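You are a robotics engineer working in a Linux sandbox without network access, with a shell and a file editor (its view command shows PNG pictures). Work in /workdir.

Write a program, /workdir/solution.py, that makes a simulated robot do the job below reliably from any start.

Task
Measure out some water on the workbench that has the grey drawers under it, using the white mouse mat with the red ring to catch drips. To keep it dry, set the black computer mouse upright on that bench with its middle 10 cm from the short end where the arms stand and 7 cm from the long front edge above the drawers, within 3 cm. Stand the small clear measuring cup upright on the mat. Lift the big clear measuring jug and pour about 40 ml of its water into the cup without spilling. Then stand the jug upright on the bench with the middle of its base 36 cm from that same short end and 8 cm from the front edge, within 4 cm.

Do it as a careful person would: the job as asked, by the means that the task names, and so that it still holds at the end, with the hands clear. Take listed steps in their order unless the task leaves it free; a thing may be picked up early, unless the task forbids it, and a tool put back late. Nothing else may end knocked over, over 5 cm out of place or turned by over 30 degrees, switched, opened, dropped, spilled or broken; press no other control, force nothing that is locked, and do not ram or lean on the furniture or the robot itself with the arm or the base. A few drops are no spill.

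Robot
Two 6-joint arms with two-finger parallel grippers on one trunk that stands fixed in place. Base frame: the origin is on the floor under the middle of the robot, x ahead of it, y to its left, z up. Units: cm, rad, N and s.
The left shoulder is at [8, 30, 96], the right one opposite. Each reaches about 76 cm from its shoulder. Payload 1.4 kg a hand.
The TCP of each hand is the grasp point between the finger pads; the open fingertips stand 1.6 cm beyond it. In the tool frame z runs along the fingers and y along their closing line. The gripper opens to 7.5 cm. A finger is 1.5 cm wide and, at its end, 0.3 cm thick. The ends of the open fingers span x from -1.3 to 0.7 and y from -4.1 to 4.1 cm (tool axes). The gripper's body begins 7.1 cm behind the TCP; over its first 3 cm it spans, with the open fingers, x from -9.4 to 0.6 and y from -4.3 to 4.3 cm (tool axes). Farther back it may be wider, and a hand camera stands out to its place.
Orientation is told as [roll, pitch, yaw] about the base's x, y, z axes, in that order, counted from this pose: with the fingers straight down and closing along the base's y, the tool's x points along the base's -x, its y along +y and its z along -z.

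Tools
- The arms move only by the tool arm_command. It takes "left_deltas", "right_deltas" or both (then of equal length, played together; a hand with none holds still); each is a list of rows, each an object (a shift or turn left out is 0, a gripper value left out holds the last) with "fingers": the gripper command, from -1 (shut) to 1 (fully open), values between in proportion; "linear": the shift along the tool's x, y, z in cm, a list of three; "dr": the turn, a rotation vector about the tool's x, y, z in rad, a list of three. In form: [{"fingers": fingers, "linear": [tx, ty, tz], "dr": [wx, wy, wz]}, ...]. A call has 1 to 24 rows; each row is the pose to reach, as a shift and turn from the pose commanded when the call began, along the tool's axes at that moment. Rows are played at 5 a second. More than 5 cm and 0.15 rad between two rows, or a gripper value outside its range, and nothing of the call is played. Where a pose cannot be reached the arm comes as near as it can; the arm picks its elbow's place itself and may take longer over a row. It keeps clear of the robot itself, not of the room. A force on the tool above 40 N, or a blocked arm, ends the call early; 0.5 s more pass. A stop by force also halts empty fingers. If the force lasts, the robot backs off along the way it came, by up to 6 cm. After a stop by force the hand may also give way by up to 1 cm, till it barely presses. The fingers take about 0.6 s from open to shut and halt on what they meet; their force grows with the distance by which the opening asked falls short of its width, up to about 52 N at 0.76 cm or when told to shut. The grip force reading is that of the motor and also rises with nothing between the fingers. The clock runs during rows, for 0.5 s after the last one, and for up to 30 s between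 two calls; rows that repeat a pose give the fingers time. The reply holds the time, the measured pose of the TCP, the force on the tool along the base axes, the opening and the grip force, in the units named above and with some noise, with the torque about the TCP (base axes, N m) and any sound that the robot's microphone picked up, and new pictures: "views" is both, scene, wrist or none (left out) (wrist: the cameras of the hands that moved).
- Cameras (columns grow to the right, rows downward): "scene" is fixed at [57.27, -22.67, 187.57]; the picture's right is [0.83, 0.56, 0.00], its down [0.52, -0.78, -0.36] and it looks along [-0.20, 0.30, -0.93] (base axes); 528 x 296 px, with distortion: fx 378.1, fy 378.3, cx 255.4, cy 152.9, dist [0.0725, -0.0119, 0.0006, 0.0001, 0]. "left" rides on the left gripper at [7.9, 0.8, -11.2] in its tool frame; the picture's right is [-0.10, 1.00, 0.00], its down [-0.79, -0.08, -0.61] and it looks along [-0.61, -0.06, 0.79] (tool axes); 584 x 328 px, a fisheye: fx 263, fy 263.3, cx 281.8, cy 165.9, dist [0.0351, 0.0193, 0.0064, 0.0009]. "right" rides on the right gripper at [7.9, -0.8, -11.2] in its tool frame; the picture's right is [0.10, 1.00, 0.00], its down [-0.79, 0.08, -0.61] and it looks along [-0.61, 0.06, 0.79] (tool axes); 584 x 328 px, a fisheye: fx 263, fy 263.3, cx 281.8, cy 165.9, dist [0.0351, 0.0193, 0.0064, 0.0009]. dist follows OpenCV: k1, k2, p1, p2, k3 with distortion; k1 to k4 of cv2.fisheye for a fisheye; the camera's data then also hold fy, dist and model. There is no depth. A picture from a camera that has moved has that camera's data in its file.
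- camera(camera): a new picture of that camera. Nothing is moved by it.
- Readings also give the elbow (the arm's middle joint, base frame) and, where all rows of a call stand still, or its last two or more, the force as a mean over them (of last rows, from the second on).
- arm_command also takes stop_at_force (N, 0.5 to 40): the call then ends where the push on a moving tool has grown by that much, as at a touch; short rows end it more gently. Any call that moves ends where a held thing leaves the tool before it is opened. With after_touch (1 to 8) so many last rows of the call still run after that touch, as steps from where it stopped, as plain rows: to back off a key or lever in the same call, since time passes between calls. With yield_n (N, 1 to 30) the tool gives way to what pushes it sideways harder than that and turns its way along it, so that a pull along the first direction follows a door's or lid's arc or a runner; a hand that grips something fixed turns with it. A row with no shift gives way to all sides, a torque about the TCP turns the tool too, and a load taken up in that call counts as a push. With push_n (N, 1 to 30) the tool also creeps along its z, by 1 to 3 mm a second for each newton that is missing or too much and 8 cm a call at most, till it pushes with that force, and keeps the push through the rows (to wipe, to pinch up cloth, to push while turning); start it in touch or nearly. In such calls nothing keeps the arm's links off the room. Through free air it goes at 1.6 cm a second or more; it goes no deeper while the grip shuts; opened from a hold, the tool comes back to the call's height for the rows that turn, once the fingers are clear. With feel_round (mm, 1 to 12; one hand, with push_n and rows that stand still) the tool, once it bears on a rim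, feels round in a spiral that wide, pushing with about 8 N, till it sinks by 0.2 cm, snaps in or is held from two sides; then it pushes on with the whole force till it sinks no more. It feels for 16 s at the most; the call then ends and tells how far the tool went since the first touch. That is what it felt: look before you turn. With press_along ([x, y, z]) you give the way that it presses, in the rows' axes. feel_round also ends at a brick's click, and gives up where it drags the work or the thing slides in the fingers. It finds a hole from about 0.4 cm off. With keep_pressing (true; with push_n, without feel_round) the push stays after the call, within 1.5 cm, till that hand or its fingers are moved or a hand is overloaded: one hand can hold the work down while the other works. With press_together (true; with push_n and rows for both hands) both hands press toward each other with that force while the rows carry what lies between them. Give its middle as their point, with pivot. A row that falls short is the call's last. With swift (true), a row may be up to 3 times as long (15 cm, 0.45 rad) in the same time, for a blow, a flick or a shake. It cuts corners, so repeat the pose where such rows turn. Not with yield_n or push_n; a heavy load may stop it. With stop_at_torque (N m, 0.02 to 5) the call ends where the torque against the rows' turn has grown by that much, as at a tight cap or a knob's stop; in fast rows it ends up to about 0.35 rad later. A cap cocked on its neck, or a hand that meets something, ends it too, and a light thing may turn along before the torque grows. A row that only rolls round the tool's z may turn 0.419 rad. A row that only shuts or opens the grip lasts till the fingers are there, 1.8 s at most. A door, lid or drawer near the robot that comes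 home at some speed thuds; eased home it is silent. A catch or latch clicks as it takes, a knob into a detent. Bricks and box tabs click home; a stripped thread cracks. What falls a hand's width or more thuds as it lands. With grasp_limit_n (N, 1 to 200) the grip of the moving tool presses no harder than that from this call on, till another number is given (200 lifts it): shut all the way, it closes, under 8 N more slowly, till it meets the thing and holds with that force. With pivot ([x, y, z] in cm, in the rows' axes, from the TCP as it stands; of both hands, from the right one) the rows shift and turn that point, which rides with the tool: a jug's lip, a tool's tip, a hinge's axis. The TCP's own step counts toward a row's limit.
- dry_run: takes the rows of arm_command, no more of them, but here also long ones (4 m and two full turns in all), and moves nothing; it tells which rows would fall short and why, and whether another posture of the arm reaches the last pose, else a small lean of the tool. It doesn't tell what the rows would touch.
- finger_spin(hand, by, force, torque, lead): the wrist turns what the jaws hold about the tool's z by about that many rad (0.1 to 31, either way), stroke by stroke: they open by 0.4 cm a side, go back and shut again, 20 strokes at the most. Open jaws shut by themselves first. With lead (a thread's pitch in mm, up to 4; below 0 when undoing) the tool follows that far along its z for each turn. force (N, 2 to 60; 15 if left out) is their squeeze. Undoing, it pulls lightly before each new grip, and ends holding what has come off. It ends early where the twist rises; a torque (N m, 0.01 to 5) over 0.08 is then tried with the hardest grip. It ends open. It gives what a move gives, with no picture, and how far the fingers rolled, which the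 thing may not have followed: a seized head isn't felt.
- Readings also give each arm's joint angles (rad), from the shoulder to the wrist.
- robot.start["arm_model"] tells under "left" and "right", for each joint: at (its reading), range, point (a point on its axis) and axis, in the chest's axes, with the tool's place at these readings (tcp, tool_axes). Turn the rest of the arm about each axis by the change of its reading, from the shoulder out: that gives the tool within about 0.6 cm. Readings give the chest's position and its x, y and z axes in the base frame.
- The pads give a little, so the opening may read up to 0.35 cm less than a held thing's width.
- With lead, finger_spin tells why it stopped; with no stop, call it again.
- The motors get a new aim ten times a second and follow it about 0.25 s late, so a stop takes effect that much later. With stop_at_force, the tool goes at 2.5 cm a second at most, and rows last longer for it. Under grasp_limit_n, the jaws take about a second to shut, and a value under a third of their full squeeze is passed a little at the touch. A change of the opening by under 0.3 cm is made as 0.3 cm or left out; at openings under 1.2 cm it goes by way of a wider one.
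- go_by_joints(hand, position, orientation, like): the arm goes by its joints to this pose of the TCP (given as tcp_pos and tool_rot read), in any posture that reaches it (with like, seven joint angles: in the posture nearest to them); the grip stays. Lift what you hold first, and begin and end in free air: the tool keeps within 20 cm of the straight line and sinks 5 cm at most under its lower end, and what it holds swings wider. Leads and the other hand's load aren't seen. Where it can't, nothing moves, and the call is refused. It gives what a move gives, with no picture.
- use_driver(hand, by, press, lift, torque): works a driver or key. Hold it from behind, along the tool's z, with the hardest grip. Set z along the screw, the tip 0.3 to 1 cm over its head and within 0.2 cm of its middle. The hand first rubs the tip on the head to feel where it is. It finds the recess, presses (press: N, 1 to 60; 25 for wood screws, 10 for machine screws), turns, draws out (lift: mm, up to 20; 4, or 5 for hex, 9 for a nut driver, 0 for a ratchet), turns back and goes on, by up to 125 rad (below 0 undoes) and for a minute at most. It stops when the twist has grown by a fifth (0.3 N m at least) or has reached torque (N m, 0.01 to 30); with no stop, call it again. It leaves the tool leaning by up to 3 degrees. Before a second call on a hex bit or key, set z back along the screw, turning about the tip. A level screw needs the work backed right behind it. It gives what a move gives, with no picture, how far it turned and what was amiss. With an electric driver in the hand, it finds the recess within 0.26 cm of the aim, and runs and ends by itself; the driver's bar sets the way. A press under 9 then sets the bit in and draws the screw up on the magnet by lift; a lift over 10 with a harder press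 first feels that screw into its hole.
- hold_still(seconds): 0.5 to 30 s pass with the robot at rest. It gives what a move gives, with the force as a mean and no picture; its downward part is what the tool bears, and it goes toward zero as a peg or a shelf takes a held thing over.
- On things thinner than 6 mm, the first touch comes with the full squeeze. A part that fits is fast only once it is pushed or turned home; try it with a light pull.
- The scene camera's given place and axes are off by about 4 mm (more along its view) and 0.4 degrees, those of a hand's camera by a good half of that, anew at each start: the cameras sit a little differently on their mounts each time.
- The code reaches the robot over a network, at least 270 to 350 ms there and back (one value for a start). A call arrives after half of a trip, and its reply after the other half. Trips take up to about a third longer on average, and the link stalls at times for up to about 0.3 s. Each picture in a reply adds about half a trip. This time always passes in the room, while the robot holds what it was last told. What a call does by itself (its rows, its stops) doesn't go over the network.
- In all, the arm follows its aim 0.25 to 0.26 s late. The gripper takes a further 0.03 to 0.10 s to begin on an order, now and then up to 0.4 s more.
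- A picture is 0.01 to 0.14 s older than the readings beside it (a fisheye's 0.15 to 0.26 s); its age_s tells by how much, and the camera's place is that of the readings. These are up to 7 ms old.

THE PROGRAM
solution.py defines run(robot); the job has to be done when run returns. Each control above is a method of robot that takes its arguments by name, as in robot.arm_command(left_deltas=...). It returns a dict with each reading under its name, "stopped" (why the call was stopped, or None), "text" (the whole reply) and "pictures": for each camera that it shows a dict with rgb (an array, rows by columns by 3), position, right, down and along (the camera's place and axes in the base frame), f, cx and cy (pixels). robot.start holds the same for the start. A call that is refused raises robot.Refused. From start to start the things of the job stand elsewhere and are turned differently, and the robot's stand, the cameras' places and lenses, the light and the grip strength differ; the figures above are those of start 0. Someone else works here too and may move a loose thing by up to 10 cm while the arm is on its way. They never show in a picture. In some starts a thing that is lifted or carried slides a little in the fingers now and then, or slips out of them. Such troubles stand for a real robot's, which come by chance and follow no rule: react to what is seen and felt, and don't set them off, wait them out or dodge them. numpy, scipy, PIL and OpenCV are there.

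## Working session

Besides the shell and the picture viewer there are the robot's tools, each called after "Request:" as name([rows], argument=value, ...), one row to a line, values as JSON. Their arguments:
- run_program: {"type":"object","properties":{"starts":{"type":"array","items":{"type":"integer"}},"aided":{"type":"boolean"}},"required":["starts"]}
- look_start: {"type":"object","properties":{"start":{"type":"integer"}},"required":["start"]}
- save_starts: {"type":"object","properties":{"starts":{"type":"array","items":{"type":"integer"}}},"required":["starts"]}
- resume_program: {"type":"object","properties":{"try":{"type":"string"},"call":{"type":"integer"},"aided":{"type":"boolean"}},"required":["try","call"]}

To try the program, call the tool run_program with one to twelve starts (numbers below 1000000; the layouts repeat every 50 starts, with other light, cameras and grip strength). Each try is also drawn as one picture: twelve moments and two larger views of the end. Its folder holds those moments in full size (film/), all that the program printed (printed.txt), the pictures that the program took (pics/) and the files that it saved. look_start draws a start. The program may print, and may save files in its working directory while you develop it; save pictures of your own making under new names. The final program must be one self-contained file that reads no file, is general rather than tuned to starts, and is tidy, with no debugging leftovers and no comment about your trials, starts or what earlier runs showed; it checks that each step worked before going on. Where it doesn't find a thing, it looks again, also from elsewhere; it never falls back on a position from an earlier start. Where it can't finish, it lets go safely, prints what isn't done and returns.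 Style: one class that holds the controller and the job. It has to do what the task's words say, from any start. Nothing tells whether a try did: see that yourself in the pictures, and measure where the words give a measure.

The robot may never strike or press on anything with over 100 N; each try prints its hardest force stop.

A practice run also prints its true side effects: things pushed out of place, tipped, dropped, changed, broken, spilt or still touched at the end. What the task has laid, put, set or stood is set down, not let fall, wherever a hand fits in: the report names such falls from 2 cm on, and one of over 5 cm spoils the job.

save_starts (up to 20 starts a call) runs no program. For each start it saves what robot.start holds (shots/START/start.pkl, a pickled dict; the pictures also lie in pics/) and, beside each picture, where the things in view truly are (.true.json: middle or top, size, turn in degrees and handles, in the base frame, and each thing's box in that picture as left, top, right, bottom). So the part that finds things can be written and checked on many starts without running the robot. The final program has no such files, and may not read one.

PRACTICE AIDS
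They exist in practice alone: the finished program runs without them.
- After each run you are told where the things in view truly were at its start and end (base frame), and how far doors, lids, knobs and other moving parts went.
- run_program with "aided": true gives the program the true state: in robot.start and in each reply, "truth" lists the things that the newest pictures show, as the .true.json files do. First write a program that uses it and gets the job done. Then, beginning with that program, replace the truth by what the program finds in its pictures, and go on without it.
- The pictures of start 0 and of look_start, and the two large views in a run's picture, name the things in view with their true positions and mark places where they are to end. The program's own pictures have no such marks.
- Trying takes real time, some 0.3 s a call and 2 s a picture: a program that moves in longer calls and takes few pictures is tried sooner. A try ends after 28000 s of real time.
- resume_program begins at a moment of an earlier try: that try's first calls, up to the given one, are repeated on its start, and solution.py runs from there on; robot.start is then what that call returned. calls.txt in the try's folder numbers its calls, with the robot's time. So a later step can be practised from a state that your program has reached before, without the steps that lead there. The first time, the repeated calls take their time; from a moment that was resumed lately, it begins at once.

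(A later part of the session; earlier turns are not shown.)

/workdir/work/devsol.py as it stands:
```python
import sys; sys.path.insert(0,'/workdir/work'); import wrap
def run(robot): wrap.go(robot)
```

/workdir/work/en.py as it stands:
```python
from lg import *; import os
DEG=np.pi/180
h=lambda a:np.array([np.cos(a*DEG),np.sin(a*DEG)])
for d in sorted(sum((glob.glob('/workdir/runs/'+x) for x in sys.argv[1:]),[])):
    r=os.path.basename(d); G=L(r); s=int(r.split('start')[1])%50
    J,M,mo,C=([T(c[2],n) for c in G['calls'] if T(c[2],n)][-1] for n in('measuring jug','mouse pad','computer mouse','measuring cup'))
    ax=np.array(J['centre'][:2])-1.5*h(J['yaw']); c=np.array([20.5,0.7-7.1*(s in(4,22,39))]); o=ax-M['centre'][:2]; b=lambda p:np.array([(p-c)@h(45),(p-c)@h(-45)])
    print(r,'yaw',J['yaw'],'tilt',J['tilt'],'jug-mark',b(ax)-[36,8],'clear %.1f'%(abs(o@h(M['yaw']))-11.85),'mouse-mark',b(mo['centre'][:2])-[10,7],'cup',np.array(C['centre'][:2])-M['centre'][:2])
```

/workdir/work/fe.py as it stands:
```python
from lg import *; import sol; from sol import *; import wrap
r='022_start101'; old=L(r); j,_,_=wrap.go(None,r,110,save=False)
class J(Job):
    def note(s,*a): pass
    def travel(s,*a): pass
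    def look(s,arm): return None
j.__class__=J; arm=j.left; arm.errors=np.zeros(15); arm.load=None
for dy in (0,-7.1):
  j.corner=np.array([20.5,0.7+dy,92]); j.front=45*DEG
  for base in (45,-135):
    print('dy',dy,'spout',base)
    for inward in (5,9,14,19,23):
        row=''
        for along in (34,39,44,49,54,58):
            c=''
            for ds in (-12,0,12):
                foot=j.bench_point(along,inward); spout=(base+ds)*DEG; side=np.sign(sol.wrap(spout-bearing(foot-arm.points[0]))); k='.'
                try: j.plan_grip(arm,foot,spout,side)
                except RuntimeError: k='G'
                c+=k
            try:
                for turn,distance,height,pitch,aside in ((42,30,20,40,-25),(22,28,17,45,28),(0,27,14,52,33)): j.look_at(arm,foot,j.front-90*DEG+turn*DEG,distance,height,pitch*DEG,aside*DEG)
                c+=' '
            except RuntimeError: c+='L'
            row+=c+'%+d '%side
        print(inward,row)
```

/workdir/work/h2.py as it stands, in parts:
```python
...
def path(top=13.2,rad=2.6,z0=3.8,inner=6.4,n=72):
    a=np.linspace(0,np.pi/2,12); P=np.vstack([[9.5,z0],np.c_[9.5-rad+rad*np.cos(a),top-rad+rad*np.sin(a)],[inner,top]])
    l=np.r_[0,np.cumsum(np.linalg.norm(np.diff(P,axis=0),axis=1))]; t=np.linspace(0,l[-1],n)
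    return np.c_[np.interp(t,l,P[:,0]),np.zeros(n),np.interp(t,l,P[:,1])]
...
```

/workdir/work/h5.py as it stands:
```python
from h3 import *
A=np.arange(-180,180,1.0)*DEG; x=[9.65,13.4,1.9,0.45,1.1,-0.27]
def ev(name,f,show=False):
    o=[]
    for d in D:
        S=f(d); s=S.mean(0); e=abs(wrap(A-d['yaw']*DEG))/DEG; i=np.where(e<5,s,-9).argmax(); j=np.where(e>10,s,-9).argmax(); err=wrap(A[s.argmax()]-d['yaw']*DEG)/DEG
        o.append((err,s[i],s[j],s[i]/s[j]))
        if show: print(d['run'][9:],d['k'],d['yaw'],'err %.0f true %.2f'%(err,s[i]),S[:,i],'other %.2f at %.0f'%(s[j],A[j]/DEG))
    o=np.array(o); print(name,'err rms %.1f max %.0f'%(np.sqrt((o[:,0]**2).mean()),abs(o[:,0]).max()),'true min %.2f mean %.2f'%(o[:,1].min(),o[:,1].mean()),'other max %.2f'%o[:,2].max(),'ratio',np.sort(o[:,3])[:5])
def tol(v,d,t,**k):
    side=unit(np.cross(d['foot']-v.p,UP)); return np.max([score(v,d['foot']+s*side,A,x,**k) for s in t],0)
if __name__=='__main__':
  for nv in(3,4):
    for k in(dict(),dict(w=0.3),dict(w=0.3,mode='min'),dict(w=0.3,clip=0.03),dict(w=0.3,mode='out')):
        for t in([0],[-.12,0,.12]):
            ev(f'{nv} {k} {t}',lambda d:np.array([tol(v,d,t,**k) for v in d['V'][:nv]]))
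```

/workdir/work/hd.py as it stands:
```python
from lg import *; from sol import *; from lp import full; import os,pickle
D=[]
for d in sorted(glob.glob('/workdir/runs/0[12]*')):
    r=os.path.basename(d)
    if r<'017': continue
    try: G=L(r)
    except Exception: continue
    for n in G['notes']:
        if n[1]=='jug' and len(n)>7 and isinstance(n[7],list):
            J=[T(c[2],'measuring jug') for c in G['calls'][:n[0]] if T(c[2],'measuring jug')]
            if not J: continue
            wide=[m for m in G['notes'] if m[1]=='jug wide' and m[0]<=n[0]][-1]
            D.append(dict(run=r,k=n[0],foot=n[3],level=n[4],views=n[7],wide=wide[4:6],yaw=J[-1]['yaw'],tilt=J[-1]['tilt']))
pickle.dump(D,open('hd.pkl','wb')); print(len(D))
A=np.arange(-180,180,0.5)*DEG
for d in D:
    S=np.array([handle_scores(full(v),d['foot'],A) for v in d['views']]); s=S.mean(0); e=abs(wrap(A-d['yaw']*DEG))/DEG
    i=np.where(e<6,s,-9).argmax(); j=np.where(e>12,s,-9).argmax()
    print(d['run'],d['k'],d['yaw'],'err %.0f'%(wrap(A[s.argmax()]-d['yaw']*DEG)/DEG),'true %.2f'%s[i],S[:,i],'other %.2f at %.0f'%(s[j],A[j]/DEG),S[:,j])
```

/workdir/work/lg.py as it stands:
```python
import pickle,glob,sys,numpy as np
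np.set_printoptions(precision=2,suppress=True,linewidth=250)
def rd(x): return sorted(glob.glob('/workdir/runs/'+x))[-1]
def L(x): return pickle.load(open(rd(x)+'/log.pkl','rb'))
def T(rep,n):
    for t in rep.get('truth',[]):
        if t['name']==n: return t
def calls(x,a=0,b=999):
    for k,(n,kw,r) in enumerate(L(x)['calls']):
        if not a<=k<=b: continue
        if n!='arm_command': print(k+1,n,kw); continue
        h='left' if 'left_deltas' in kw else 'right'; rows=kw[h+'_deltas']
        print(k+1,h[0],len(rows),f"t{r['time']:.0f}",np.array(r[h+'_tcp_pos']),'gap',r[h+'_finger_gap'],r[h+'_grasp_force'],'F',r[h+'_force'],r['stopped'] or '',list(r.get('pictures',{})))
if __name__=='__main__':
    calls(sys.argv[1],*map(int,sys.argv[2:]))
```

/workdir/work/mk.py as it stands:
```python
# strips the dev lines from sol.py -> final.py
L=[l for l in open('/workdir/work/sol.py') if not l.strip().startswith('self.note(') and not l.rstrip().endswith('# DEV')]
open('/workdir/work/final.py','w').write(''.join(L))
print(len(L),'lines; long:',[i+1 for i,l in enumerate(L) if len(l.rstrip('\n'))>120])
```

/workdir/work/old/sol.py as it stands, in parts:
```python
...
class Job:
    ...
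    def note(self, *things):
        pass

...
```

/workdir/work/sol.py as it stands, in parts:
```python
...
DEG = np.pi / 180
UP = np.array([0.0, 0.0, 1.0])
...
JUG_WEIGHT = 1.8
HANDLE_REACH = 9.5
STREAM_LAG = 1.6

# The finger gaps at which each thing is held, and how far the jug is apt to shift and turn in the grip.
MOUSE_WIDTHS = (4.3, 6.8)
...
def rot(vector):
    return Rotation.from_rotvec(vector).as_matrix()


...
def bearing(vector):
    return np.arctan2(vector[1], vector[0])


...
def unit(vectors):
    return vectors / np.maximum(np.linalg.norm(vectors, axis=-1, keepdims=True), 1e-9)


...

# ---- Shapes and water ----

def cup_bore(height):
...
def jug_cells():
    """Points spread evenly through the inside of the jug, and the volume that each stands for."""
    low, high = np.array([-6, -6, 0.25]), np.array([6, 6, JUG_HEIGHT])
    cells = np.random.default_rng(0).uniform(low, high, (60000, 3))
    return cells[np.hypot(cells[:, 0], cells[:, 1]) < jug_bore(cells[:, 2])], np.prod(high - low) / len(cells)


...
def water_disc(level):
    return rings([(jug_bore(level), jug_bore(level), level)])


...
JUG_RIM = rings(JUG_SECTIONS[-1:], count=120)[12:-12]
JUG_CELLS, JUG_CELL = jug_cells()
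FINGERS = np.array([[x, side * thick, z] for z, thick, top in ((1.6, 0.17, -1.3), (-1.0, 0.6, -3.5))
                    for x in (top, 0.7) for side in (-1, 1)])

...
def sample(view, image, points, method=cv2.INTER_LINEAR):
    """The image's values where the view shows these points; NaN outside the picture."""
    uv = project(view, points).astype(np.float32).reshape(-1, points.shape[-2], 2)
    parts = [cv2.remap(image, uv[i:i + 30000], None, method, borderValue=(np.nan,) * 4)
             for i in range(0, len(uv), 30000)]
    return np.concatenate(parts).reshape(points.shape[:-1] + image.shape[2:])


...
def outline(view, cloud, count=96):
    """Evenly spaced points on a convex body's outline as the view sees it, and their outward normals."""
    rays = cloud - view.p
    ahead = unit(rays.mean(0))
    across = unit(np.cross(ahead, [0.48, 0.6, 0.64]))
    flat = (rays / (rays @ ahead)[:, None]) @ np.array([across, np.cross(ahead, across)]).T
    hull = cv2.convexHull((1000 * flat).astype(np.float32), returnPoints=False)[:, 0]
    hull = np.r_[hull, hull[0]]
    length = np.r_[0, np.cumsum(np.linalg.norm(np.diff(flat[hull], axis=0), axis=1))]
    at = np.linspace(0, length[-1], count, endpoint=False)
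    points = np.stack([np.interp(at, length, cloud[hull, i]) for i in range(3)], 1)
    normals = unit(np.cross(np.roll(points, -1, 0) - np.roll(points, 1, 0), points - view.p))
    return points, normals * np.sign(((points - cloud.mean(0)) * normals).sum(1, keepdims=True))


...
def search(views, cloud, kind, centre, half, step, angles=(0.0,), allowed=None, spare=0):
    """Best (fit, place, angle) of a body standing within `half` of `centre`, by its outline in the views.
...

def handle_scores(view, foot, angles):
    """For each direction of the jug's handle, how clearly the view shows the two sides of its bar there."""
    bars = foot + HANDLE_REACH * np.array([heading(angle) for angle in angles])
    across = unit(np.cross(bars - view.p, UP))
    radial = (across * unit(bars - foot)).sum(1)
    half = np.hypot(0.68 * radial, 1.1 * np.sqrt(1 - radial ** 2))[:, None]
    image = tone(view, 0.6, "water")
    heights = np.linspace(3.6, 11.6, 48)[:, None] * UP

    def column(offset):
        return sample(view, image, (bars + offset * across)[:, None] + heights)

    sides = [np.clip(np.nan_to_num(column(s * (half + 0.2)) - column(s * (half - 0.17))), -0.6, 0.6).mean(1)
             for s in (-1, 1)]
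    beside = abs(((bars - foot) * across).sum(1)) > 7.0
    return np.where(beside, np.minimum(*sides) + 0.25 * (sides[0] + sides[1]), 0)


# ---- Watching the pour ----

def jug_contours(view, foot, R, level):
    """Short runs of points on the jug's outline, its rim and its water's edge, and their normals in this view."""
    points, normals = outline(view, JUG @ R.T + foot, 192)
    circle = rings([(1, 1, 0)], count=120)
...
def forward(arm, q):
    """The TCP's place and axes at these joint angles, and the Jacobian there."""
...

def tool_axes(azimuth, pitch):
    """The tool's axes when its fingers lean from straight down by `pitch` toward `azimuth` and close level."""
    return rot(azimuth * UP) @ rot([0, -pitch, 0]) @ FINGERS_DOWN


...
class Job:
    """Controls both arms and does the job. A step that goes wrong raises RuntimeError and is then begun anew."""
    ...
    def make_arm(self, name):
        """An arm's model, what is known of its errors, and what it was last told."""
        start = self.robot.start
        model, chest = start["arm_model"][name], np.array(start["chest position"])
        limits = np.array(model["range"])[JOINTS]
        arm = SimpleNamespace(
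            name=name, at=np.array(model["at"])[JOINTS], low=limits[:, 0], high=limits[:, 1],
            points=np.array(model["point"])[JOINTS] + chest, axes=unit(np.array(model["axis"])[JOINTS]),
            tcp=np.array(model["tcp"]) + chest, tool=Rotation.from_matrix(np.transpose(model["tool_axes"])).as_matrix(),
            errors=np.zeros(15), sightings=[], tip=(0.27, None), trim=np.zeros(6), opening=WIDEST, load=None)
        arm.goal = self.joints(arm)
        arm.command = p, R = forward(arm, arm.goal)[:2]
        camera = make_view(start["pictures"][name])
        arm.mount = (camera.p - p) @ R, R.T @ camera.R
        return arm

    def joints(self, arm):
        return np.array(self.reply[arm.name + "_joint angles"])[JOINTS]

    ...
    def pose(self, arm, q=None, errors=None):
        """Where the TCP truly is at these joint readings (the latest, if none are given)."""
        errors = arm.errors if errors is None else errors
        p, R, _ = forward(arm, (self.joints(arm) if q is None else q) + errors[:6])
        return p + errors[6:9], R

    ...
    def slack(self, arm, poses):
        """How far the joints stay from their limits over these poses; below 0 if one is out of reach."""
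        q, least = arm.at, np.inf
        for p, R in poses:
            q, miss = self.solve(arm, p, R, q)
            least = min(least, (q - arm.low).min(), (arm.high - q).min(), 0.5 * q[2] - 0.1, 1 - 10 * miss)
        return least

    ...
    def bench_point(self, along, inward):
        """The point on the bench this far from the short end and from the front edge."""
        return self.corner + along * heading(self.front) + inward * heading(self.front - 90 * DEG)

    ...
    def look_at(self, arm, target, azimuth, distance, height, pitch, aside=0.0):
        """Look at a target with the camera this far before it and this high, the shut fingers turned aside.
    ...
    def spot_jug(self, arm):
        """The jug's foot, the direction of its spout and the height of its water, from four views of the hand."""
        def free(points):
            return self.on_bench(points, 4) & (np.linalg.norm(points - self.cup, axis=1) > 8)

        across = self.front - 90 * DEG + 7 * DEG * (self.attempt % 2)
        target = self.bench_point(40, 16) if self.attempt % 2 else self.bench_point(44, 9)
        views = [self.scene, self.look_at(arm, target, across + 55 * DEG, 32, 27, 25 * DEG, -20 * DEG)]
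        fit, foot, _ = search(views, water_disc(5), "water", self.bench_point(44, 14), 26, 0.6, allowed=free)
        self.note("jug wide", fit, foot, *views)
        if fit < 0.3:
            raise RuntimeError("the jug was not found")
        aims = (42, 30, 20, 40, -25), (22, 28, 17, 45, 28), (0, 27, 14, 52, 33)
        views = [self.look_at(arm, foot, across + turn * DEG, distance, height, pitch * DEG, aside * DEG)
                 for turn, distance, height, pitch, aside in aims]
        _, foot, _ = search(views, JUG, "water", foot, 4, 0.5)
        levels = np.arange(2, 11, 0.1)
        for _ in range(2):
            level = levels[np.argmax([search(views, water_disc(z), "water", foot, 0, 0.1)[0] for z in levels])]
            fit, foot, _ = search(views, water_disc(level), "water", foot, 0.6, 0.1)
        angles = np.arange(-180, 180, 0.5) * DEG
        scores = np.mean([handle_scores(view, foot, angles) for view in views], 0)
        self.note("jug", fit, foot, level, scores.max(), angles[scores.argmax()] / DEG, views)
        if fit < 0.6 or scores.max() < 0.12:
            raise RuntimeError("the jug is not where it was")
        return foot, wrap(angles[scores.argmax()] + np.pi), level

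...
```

```bash
cd /workdir/work; python - <<'EOF'
s=open('sol.py').read()
def rep(a,b):
    global s
    assert s.count(a)==1,(s.count(a),a); s=s.replace(a,b)
a=s.index('def handle_scores('); b=s.index('# ---- Watching the pour')
s=s[:a]+'''def handle_scores(view, foot, angles):
    """For each direction of the jug's handle, how clearly the view shows the dark lines along its two sides there."""
    axes = rot(angles[:, None] * UP).transpose(0, 2, 1)
    middle = foot + HANDLE @ axes
    across = unit(np.cross(np.gradient(middle, axis=1), middle - view.p))
    broadside = (across * axes[:, 1:2]).sum(2, keepdims=True) ** 2
    half = np.sqrt(HANDLE_HALF[0] ** 2 * (1 - broadside) + HANDLE_HALF[1] ** 2 * broadside)
    lines = np.stack([middle - half * across, middle + half * across])
    sight = (foot - view.p) * [1, 1, 0]
    aside = unit(np.cross(sight, UP))
    offset = abs((lines - foot) @ aside) * (sight @ sight) / ((lines - view.p) @ sight)
    clear_of_wall = abs(offset - 5.5) > 0.8
    image = cv2.GaussianBlur(view.log.mean(2), (0, 0), 0.5)
    scores = []
    for shift in (-0.12, 0, 0.12):
        left, line, right = (sample(view, image, lines + shift * aside + k * across) for k in (-0.3, 0, 0.3))
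        darker = np.nan_to_num(np.stack([left - line, right - line]) * clear_of_wall)
        darker = darker.reshape(2, 2, len(angles), -1, 8).mean(4)
        scores.append(np.clip((darker.min(0) + darker.mean(0)) / 0.12, -1, 1).mean((0, 2)))
    return np.max(scores, 0)


'''+s[b:]
rep('''HANDLE_REACH = 9.5
''','''HANDLE_REACH = 9.5
HANDLE_HALF = (0.45, 1.1)
HANDLE_PATH = [(9.38, 3.8), (9.65, 11.5), (9.51, 12.23), (9.09, 12.84), (8.48, 13.26), (7.75, 13.4), (6.4, 13.4)]
''')
rep('''# ---- Shapes and water ----
''','''def evenly(path, lengths, count, closed=False):
    """Points spaced evenly along a path whose pieces count for these lengths."""
    marks = np.r_[0, np.cumsum(lengths)]
    at = np.linspace(0, marks[-1], count, endpoint=not closed)
    return np.stack([np.interp(at, marks, column) for column in path.T], 1)


# ---- Shapes and water ----
''')
rep('''    length = np.r_[0, np.cumsum(np.linalg.norm(np.diff(flat[hull], axis=0), axis=1))]
    at = np.linspace(0, length[-1], count, endpoint=False)
    points = np.stack([np.interp(at, length, cloud[hull, i]) for i in range(3)], 1)
''','''    points = evenly(cloud[hull], np.linalg.norm(np.diff(flat[hull], axis=0), axis=1), count, closed=True)
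''')
rep('''JUG_CELLS, JUG_CELL = jug_cells()
''','''JUG_CELLS, JUG_CELL = jug_cells()
HANDLE = evenly(np.insert(HANDLE_PATH, 1, 0, axis=1), np.linalg.norm(np.diff(HANDLE_PATH, axis=0), axis=1), 72)
''')
rep('''        views = [self.scene, self.look_at(arm, target, across + 55 * DEG, 32, 27, 25 * DEG, -20 * DEG)]
        fit, foot, _ = search(views, water_disc(5), "water", self.bench_point(44, 14), 26, 0.6, allowed=free)
        self.note("jug wide", fit, foot, *views)
''','''        wide = self.look_at(arm, target, across + 55 * DEG, 32, 27, 25 * DEG, -20 * DEG)
        middle = self.bench_point(44, 14)
        fit, foot, _ = search([self.scene, wide], water_disc(5), "water", middle, 26, 0.6, allowed=free)
        self.note("jug wide", fit, foot, self.scene, wide)
''')
rep('''        angles = np.arange(-180, 180, 0.5) * DEG
        scores = np.mean([handle_scores(view, foot, angles) for view in views], 0)''','''        angles = np.arange(-180, 180) * DEG
        scores = np.mean([handle_scores(view, foot, angles) for view in views + [wide]], 0)''')
rep('scores.max() < 0.12','scores.max() < 0.2')
open('sol.py','w').write(s)
EOF
python mk.py; cat > h7.py <<'EOF'
from h5 import *; import time
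t=time.time(); ev('final',lambda d:np.array([handle_scores(v,d['foot'],A) for v in d['V'][:4]]),True); print((time.time()-t)/len(D))
EOF
python h7.py 2>&1 | tail -16
cat > sl.py <<'EOF'
from lg import *; from sol import *; import os
for d in sorted(sum((glob.glob('/workdir/runs/'+x) for x in sys.argv[1:]),[])):
    r=os.path.basename(d); G=L(r); N=G['notes']; j=Job.__new__(Job); j.robot=SimpleNamespace(start=G['start']); j.reply=G['start']; arm=j.make_arm('left')
    for tk in [n for n in N if n[1]=='jug taken']:
        arm.errors=[n for n in N if n[1]=='errors' and n[2]=='left' and n[0]<=tk[0]][-1][3]; end=min([n[0] for n in N if n[1]=='jug put' and n[0]>tk[0]] or [999]); last=None; t0=G['calls'][tk[0]-1][2]['time']; ev=[]
        for k in range(tk[0]-8,min(end,len(G['calls']))):
            rep=G['calls'][k][2]
            if 'left_joint angles' in rep: j.reply=rep
            J=T(rep,'measuring jug')
            if k>=tk[0] and J:
                p,R=j.pose(arm); c=(np.array(J['centre'])-p)@R; t=rep.get('time',j.reply['time'])-t0
                if last is not None and np.linalg.norm(c-last[0])>0.6: ev.append('%.0f-%.0fs tilt%d %s'%(last[1],t,J['tilt'],c-last[0]))
                last=c,t
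        if ev: print(r,tk[0],ev)
EOF
python sl.py '019*' '02[0-26]_*'; python lg.py 026_start325 60 66; python lg.py 026_start325 176 180
```

```text
1224 lines; long: []
17 117 46.0 err -1 true 0.31 [0.06 0.33 0.61 0.23] other 0.09 at 31
312 70 43.0 err -2 true 0.44 [-0.09  0.46  0.98  0.43] other 0.08 at 122
319 86 -141.0 err 1 true 0.61 [0.75 0.91 0.38 0.4 ] other 0.16 at -130
321 75 -132.0 err -2 true 0.47 [ 0.76  0.84 -0.14  0.41] other 0.11 at -118
321 130 -138.0 err 0 true 0.51 [0.87 0.95 0.21 0.01] other 0.12 at -155
321 176 -130.0 err 1 true 0.34 [0.6  0.25 0.15 0.36] other 0.12 at -148
321 195 -106.0 err 6 true 0.47 [0.98 0.44 0.39 0.06] other 0.10 at -95
323 75 -135.0 err 0 true 0.38 [ 0.67  0.83 -0.2   0.22] other 0.00 at -122
324 99 -135.0 err -1 true 0.47 [ 0.84  0.9  -0.12  0.27] other 0.07 at -102
325 79 -135.0 err -1 true 0.52 [0.79 0.92 0.06 0.32] other 0.09 at -14
326 82 -135.0 err 1 true 0.51 [0.84 0.82 0.08 0.28] other 0.11 at -123
328 69 -135.0 err 2 true 0.42 [ 0.85  0.73 -0.11  0.22] other 0.04 at 167
329 68 -125.0 err 0 true 0.71 [0.87 0.9  0.34 0.73] other 0.12 at -96
330 73 39.0 err -1 true 0.30 [0.12 0.17 0.9  0.01] other 0.07 at 178
final err rms 1.9 max 6 true min 0.28 mean 0.43 other max 0.20 ratio [1.77 2.36 2.77 2.83 2.9 ]
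0.14388874504301283
019_start31 83 ['11-16s tilt6 [ 0.07 -0.66  0.16]', '64-69s tilt2 [-0.09 -0.91  0.03]']
020_start15 83 ['5-8s tilt3 [1.14 0.03 0.27]']
020_start15 139 ['8-13s tilt3 [1.12 0.25 0.24]']
020_start39 87 ['73-79s tilt1 [ 0.5  -0.47 -0.05]', '79-83s tilt0 [-0.3  -0.64  0.2 ]']
020_start46 97 ['10-17s tilt2 [0.01 0.63 0.23]', '84-90s tilt1 [-0.18 -0.62 -0.23]']
020_start8 79 ['6-9s tilt1 [ 0.55 -0.09 -0.8 ]', '67-72s tilt2 [ 0.37 -0.74  0.05]']
021_start10 83 ['9-15s tilt0 [ 0.36  0.15 -0.58]', '15-19s tilt32 [-0.65  0.09  0.07]', '76-82s tilt1 [ 0.96 -0.18  0.32]', '82-86s tilt1 [-0.33 -0.32  0.58]']
021_start20 83 ['69-75s tilt1 [ 0.29 -0.62  0.05]', '82-84s tilt0 [ 0.34  0.08 -0.76]']
021_start27 81 ['8-15s tilt1 [ 0.38  0.31 -1.24]', '64-70s tilt4 [1.14 0.24 0.67]', '70-76s tilt4 [-0.23 -0.57  1.19]']
022_start101 108 ['8-10s tilt2 [ 0.53  0.1  -0.77]', '82-88s tilt2 [ 0.01 -0.62 -0.14]']
022_start106 76 ['5-8s tilt3 [0.48 0.08 0.5 ]', '10-17s tilt1 [0.53 0.2  0.47]', '74-80s tilt2 [ 0.51 -0.27 -0.19]']
022_start107 84 ['15-19s tilt34 [0.5  0.33 0.39]', '68-74s tilt2 [-0.49 -1.08 -0.23]']
022_start109 75 ['72-78s tilt1 [-0.12 -0.74 -0.05]']
022_start111 99 ['76-82s tilt1 [ 0.5  -0.29  0.16]']
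022_start113 86 ['68-74s tilt1 [ 0.3  -0.92  0.03]']
022_start137 77 ['73-78s tilt2 [0.51 0.26 0.18]']
022_start148 83 ['5-9s tilt3 [ 0.67 -0.01 -0.7 ]', '76-82s tilt2 [0.66 0.27 0.18]', '82-88s tilt1 [-0.29 -0.21  0.57]']
026_start319 94 ['81-87s tilt2 [ 0.65 -0.41  0.1 ]']
026_start321 88 ['12-18s tilt3 [ 0.46 -0.15 -0.92]']
026_start321 138 ['2-5s tilt0 [ 1.69  0.03 -0.83]']
026_start321 204 ['82-88s tilt5 [ 0.67 -0.23 -0.18]']
026_start323 87 ['72-78s tilt1 [ 0.98 -0.33  0.2 ]', '85-87s tilt1 [ 0.49 -0.03 -0.6 ]']
026_start324 107 ['71-77s tilt2 [-0.1  -0.62 -0.02]']
026_start325 87 ['74-80s tilt2 [ 0.35 -0.63  0.  ]']
026_start326 90 ['73-79s tilt1 [ 0.13 -0.68 -0.05]']
026_start328 77 ['10-16s tilt1 [ 0.39 -0.05 -0.49]', '16-20s tilt31 [-0.67  0.1  -0.08]', '70-76s tilt2 [ 1.22 -0.11  0.49]', '76-80s tilt2 [-0.35 -0.2   0.57]']
026_start329 76 ['5-6s tilt1 [ 1.19 -0.18 -0.64]']
61 r 1 t101 [54.28  1.67 95.81] gap 5.91 11.0 F [-7.5, -4.6, -2.6]  []
62 r 4 t104 [54.34  1.59 95.88] gap 7.51 0.0 F [-1.4, -0.9, -0.5]  []
63 r 8 t106 [ 52.14  -1.54 100.15] gap 7.51 0.2 F [0.9, 1.9, -0.5]  []
64 r 4 t108 [ 50.75  -3.24 107.57] gap 7.51 0.0 F [-3.8, -2.1, -0.1]  []
65 r 6 t110 [ 56.42  -6.65 101.44] gap 0.0 35.6 F [8.4, 3.5, 2.1]  []
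66 r 2 t112 [ 56.41  -6.65 101.41] gap 0.0 36.0 F [4.7, 3.0, 1.8]  ['right']
67 l 3 t114 [ 30.2   29.82 105.57] gap 7.48 0.2 F [0.7, 1.0, 1.3]  []
177 l 1 t265 [ 30.44  29.87 105.4 ] gap 2.97 0.0 F [1.6, 0.6, 2.3]  []
178 go_by_joints {'hand': 'left', 'position': [30.398737743265908, 29.9477266075913, 105.40752075329091], 'orientation': [0.04328919105889088, -0.37753869769356596, -0.10068793888216972], 'like': [0.023, -0.244, 0.0, 1.744, 1.264, 1.58, -0.072]}
179 r 14 t270 [ 30.45 -30.56 106.25] gap 0.0 35.4 F [3.5, 1.3, 2.9]  []
180 go_by_joints {'hand': 'right', 'position': [30.024004503836096, -30.41621310984473, 106.21955781576108], 'orientation': [-0.0029578167054493468, -0.4518831861562578, -0.0061328992110534965], 'like': [-0.021, -0.305, 0.0, 1.77, 1.22, 1.571, -0.012]}
```

```bash
cd /workdir/work; cat > ik.py <<'EOF'
from lg import *; from sol import *
for r in sorted(glob.glob('/workdir/runs/02[26]_*')):
    r=r.split('/')[-1]; G=L(r); N=G['notes']; j=Job.__new__(Job); j.robot=SimpleNamespace(start=G['start']); j.reply=G['start']; arm=j.make_arm('right')
    w=[n for n in N if n[1]=='watch'][-1]; j.reply=G['calls'][w[0]-1][2]; e=[n for n in N if n[1]=='errors' and n[2]=='right' and n[0]<w[0]][-1][3]; arm.errors=e
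    R=j.pose(arm)[1]
    print(r,j.joints(arm),'az %.0f pitch %.0f'%(bearing(R[:,2])/DEG,np.arccos(-R[2,2])/DEG),e[:6]/DEG)
print(arm.low,arm.high)
EOF
python ik.py; sed -n 15,32p ../runs/026_start325/notes.txt | cut -c1-150
```

```text
022_start101 [ 0.4   0.55  1.21  0.68  1.5  -0.06] az 28 pitch 46 [ 0.29 -0.88 -0.01 -4.41  1.03 -0.2 ]
022_start102 [0.42 0.5  1.28 0.6  1.52 0.02] az 28 pitch 44 [ 0.07 -0.83  0.57 -0.58 -0.14 -4.24]
022_start106 [ 0.41  0.45  1.36  0.51  1.45 -0.05] az 28 pitch 45 [ 0.63 -0.35  0.23  3.19  4.16  0.3 ]
022_start107 [ 0.41  0.55  1.24  0.63  1.51 -0.05] az 29 pitch 44 [ 0.12 -0.74  0.04 -1.6   0.33 -0.13]
022_start109 [ 0.42  0.48  1.31  0.57  1.52 -0.02] az 27 pitch 44 [ 0.35 -0.33  0.3   0.81  0.6  -1.1 ]
022_start111 [ 0.42  0.51  1.27  0.59  1.52 -0.07] az 28 pitch 44 [-0.03 -0.55  0.35 -0.04 -0.29  0.92]
022_start113 [0.43 0.48 1.32 0.55 1.53 0.01] az 28 pitch 44 [ 0.52 -0.65  0.27  1.33  0.15 -2.67]
022_start137 [ 0.43  0.48  1.31  0.55  1.53 -0.05] az 28 pitch 44 [ 0.07 -0.32  0.43  1.58 -0.04  0.35]
022_start142 [0.41 0.45 1.34 0.55 1.48 0.02] az 28 pitch 44 [ 0.65 -0.15  0.47  1.33  2.73 -4.2 ]
022_start148 [ 0.42  0.48  1.31  0.56  1.52 -0.03] az 28 pitch 44 [ 0.52 -0.21  0.22  1.31  0.39 -0.63]
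026_start312 [ 0.43  0.56  1.23  0.66  1.6  -0.03] az 27 pitch 43 [-0.37 -0.77 -0.09 -2.86 -3.56 -0.35]
026_start319 [ 0.42  0.48  1.32  0.56  1.49 -0.02] az 29 pitch 44 [ 0.77 -0.3   0.12  0.98  1.71 -1.17]
026_start321 [0.43 0.45 1.35 0.51 1.53 0.02] az 28 pitch 44 [ 1.02 -0.21  0.34  3.09  0.51 -3.33]
026_start323 [ 0.43  0.46  1.34  0.54  1.51 -0.08] az 27 pitch 44 [-0.03 -0.54  0.3   2.1   1.54  2.76]
026_start324 [ 0.42  0.49  1.31  0.57  1.51 -0.07] az 27 pitch 44 [ 0.76 -0.61  0.04  0.86  1.83  1.63]
026_start325 [ 0.42  0.88  0.5   1.15  1.52 -0.05] az 30 pitch 35 [ 0.23 -0.06  0.23  0.53 -0.03 -0.04]
026_start326 [0.41 0.5  1.31 0.56 1.49 0.  ] az 29 pitch 44 [ 0.91 -0.71  0.25  0.65  1.58 -3.13]
026_start328 [ 0.42  0.49  1.29  0.58  1.5  -0.08] az 28 pitch 44 [ 0.1  -0.4   0.44  0.33  1.12  2.1 ]
026_start329 [ 0.41  0.53  1.24  0.66  1.52 -0.01] az 27 pitch 44 [ 0.37 -0.82  0.32 -2.31  0.13 -2.24]
026_start330 [0.43 0.41 1.48 0.4  1.54 0.01] az 28 pitch 48 [-0.05 -0.36  0.24  1.62 -0.9  -1.8 ]
[-2.58 -1.54  0.03 -1.54  0.03 -2.06] [3.02 2.06 3.05 1.54 3.11 2.06]
42 t68 cup 0.32 [37.87 -6.76 92.  ] None   
42 t68 cup way 66.11 36.11 38.00 0.00
45 t74 look right 208 [-0.04 -0.04 -0.05] [ 0.01 -0.12 -0.31] 
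45 t74 cup near 0.32 [0.  0.1 0. ]
53 t88 taken 5.91 [0.17 0.1  3.1 ]
61 t101 put 5.91 [-0.03  0.04  3.24] 3.10
64 t108 miss 1.34 [ 51.77  -4.34 105.19]
64 t108 miss 2.33 [ 52.53  -5.23 103.71]
64 t108 miss 3.25 [ 53.29  -6.13 102.24]
64 t108 miss 3.92 [ 53.9   -6.85 101.05]
64 t108 miss 4.40 [ 54.36  -7.38 100.16]
66 t112 look right 234 [ 0.18 -0.17 -0.13] [-0.05  0.19  0.36] 
66 t112 watch 0.38 [54.4  1.6 92.3] [ 0.2 -0.4  0. ] 0.64 [ 1.3 -0.5  0. ] 
70 t115 cup stands 0.38 [ 0.  -0.1  0. ]
73 t120 look left 208 [-0.15 -0.04  0.07] [-0.14 -0.09 -0.12] 
73 t120 jug wide 0.40 [56.54 25.83 92.  ]  
75 t124 look left 201 [-0.04 -0.11  0.16] [ 0.09 -0.07 -0.2 ] 
77 t128 look left 107 [0.08 0.13 0.21] [-0.36 -0.06 -0.3 ] 
```

```bash
cd /workdir/work; python - <<'EOF'
from lg import *; from sol import *
G=L('026_start325'); j=Job.__new__(Job); j.robot=SimpleNamespace(start=G['start']); j.reply=G['start']
for n in('left','right'):
    arm=j.make_arm(n); a,b=np.diff(arm.points[1:4],axis=0); ax=arm.axes[2]; a,b=np.cross(a,ax),np.cross(b,ax)
    print(arm.points,arm.at[2],np.arctan2(np.cross(a,b)@ax,a@b))
for k in range(60,67): print(np.array(G['calls'][k][2].get('right_joint angles')))
for q3 in np.arange(0,0.6,0.05):
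    q=arm.at.copy(); q[2]=q3; print('%.2f %.0f'%(q3,np.linalg.det(forward(arm,q)[2])),end=' | ')
EOF
```

```text
[[  6.    29.99  91.9 ]
 [  8.    29.99  95.99]
 [ 11.5   30.   122.16]
 [ 35.17  30.06 113.42]
 [ 39.12  30.07 106.03]
 [ 35.18  30.03 102.49]] 2.03156 1.7915573580544657
[[  6.   -30.01  91.9 ]
 [  8.   -30.02  95.99]
 [ 11.64 -30.04 122.14]
 [ 34.95 -30.17 112.51]
 [ 38.95 -30.19 105.14]
 [ 35.02 -30.14 101.58]] 2.06438 1.8242521852296254
[ 0.53  0.85  0.    0.8   0.85  1.31 -0.35]
[ 0.53  0.85  0.    0.8   0.85  1.31 -0.35]
[ 0.5   0.72  0.    0.85  0.96  1.3  -0.37]
[ 0.48  0.84  0.    0.3   1.37  1.29 -0.39]
[ 0.42  0.88  0.    0.5   1.15  1.52 -0.05]
[ 0.42  0.88  0.    0.5   1.15  1.52 -0.05]
[ 0.42  0.88  0.    0.49  1.15  1.52 -0.06]
0.00 1515 | 0.05 1384 | 0.10 1154 | 0.15 827 | 0.20 405 | 0.25 -109 | 0.30 -711 | 0.35 -1398 | 0.40 -2163 | 0.45 -3001 | 0.50 -3904 | 0.55 -4864 | 
```

```bash
cd /workdir/work; python - <<'EOF'
s=open('sol.py').read()
def rep(a,b):
    global s
    assert s.count(a)==1,(s.count(a),a); s=s.replace(a,b)
rep('''        arm.goal = self.joints(arm)
        arm.command = p, R =''','''        arm.low[2] = straight_elbow(arm) + 0.05
        arm.goal = self.joints(arm)
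        arm.command = p, R =''')
rep(', 0.5 * q[2] - 0.1, 1 - 10 * miss)',', 1 - 10 * miss)')
rep('''def tool_axes(''','''def straight_elbow(arm):
    """The elbow's reading at which the arm is stretched out; beyond it the elbow would bend the other way."""
    upper, lower = np.cross(np.diff(arm.points[1:4], axis=0), arm.axes[2])
    return arm.at[2] - np.arctan2(np.cross(upper, lower) @ arm.axes[2], upper @ lower)


def tool_axes(''')
open('sol.py','w').write(s)
EOF
python mk.py; python fe.py | sed -n 7,12p
```

```text
1231 lines; long: []
9 ... +1 ... +1 ... +1 ... +1 ... +1 ... +1 
14 ... +1 ... +1 ... +1 ... +1 ... +1 ... +1 
19 ... +1 ... +1 ... +1 ... +1 ... +1 ... +1 
23 ... +1 ... +1 ... +1 ... +1 ... +1 ... +1 
dy 0 spout -135
5 ... -1 ... -1 ... -1 ... -1 G.. -1 GG. -1 
```

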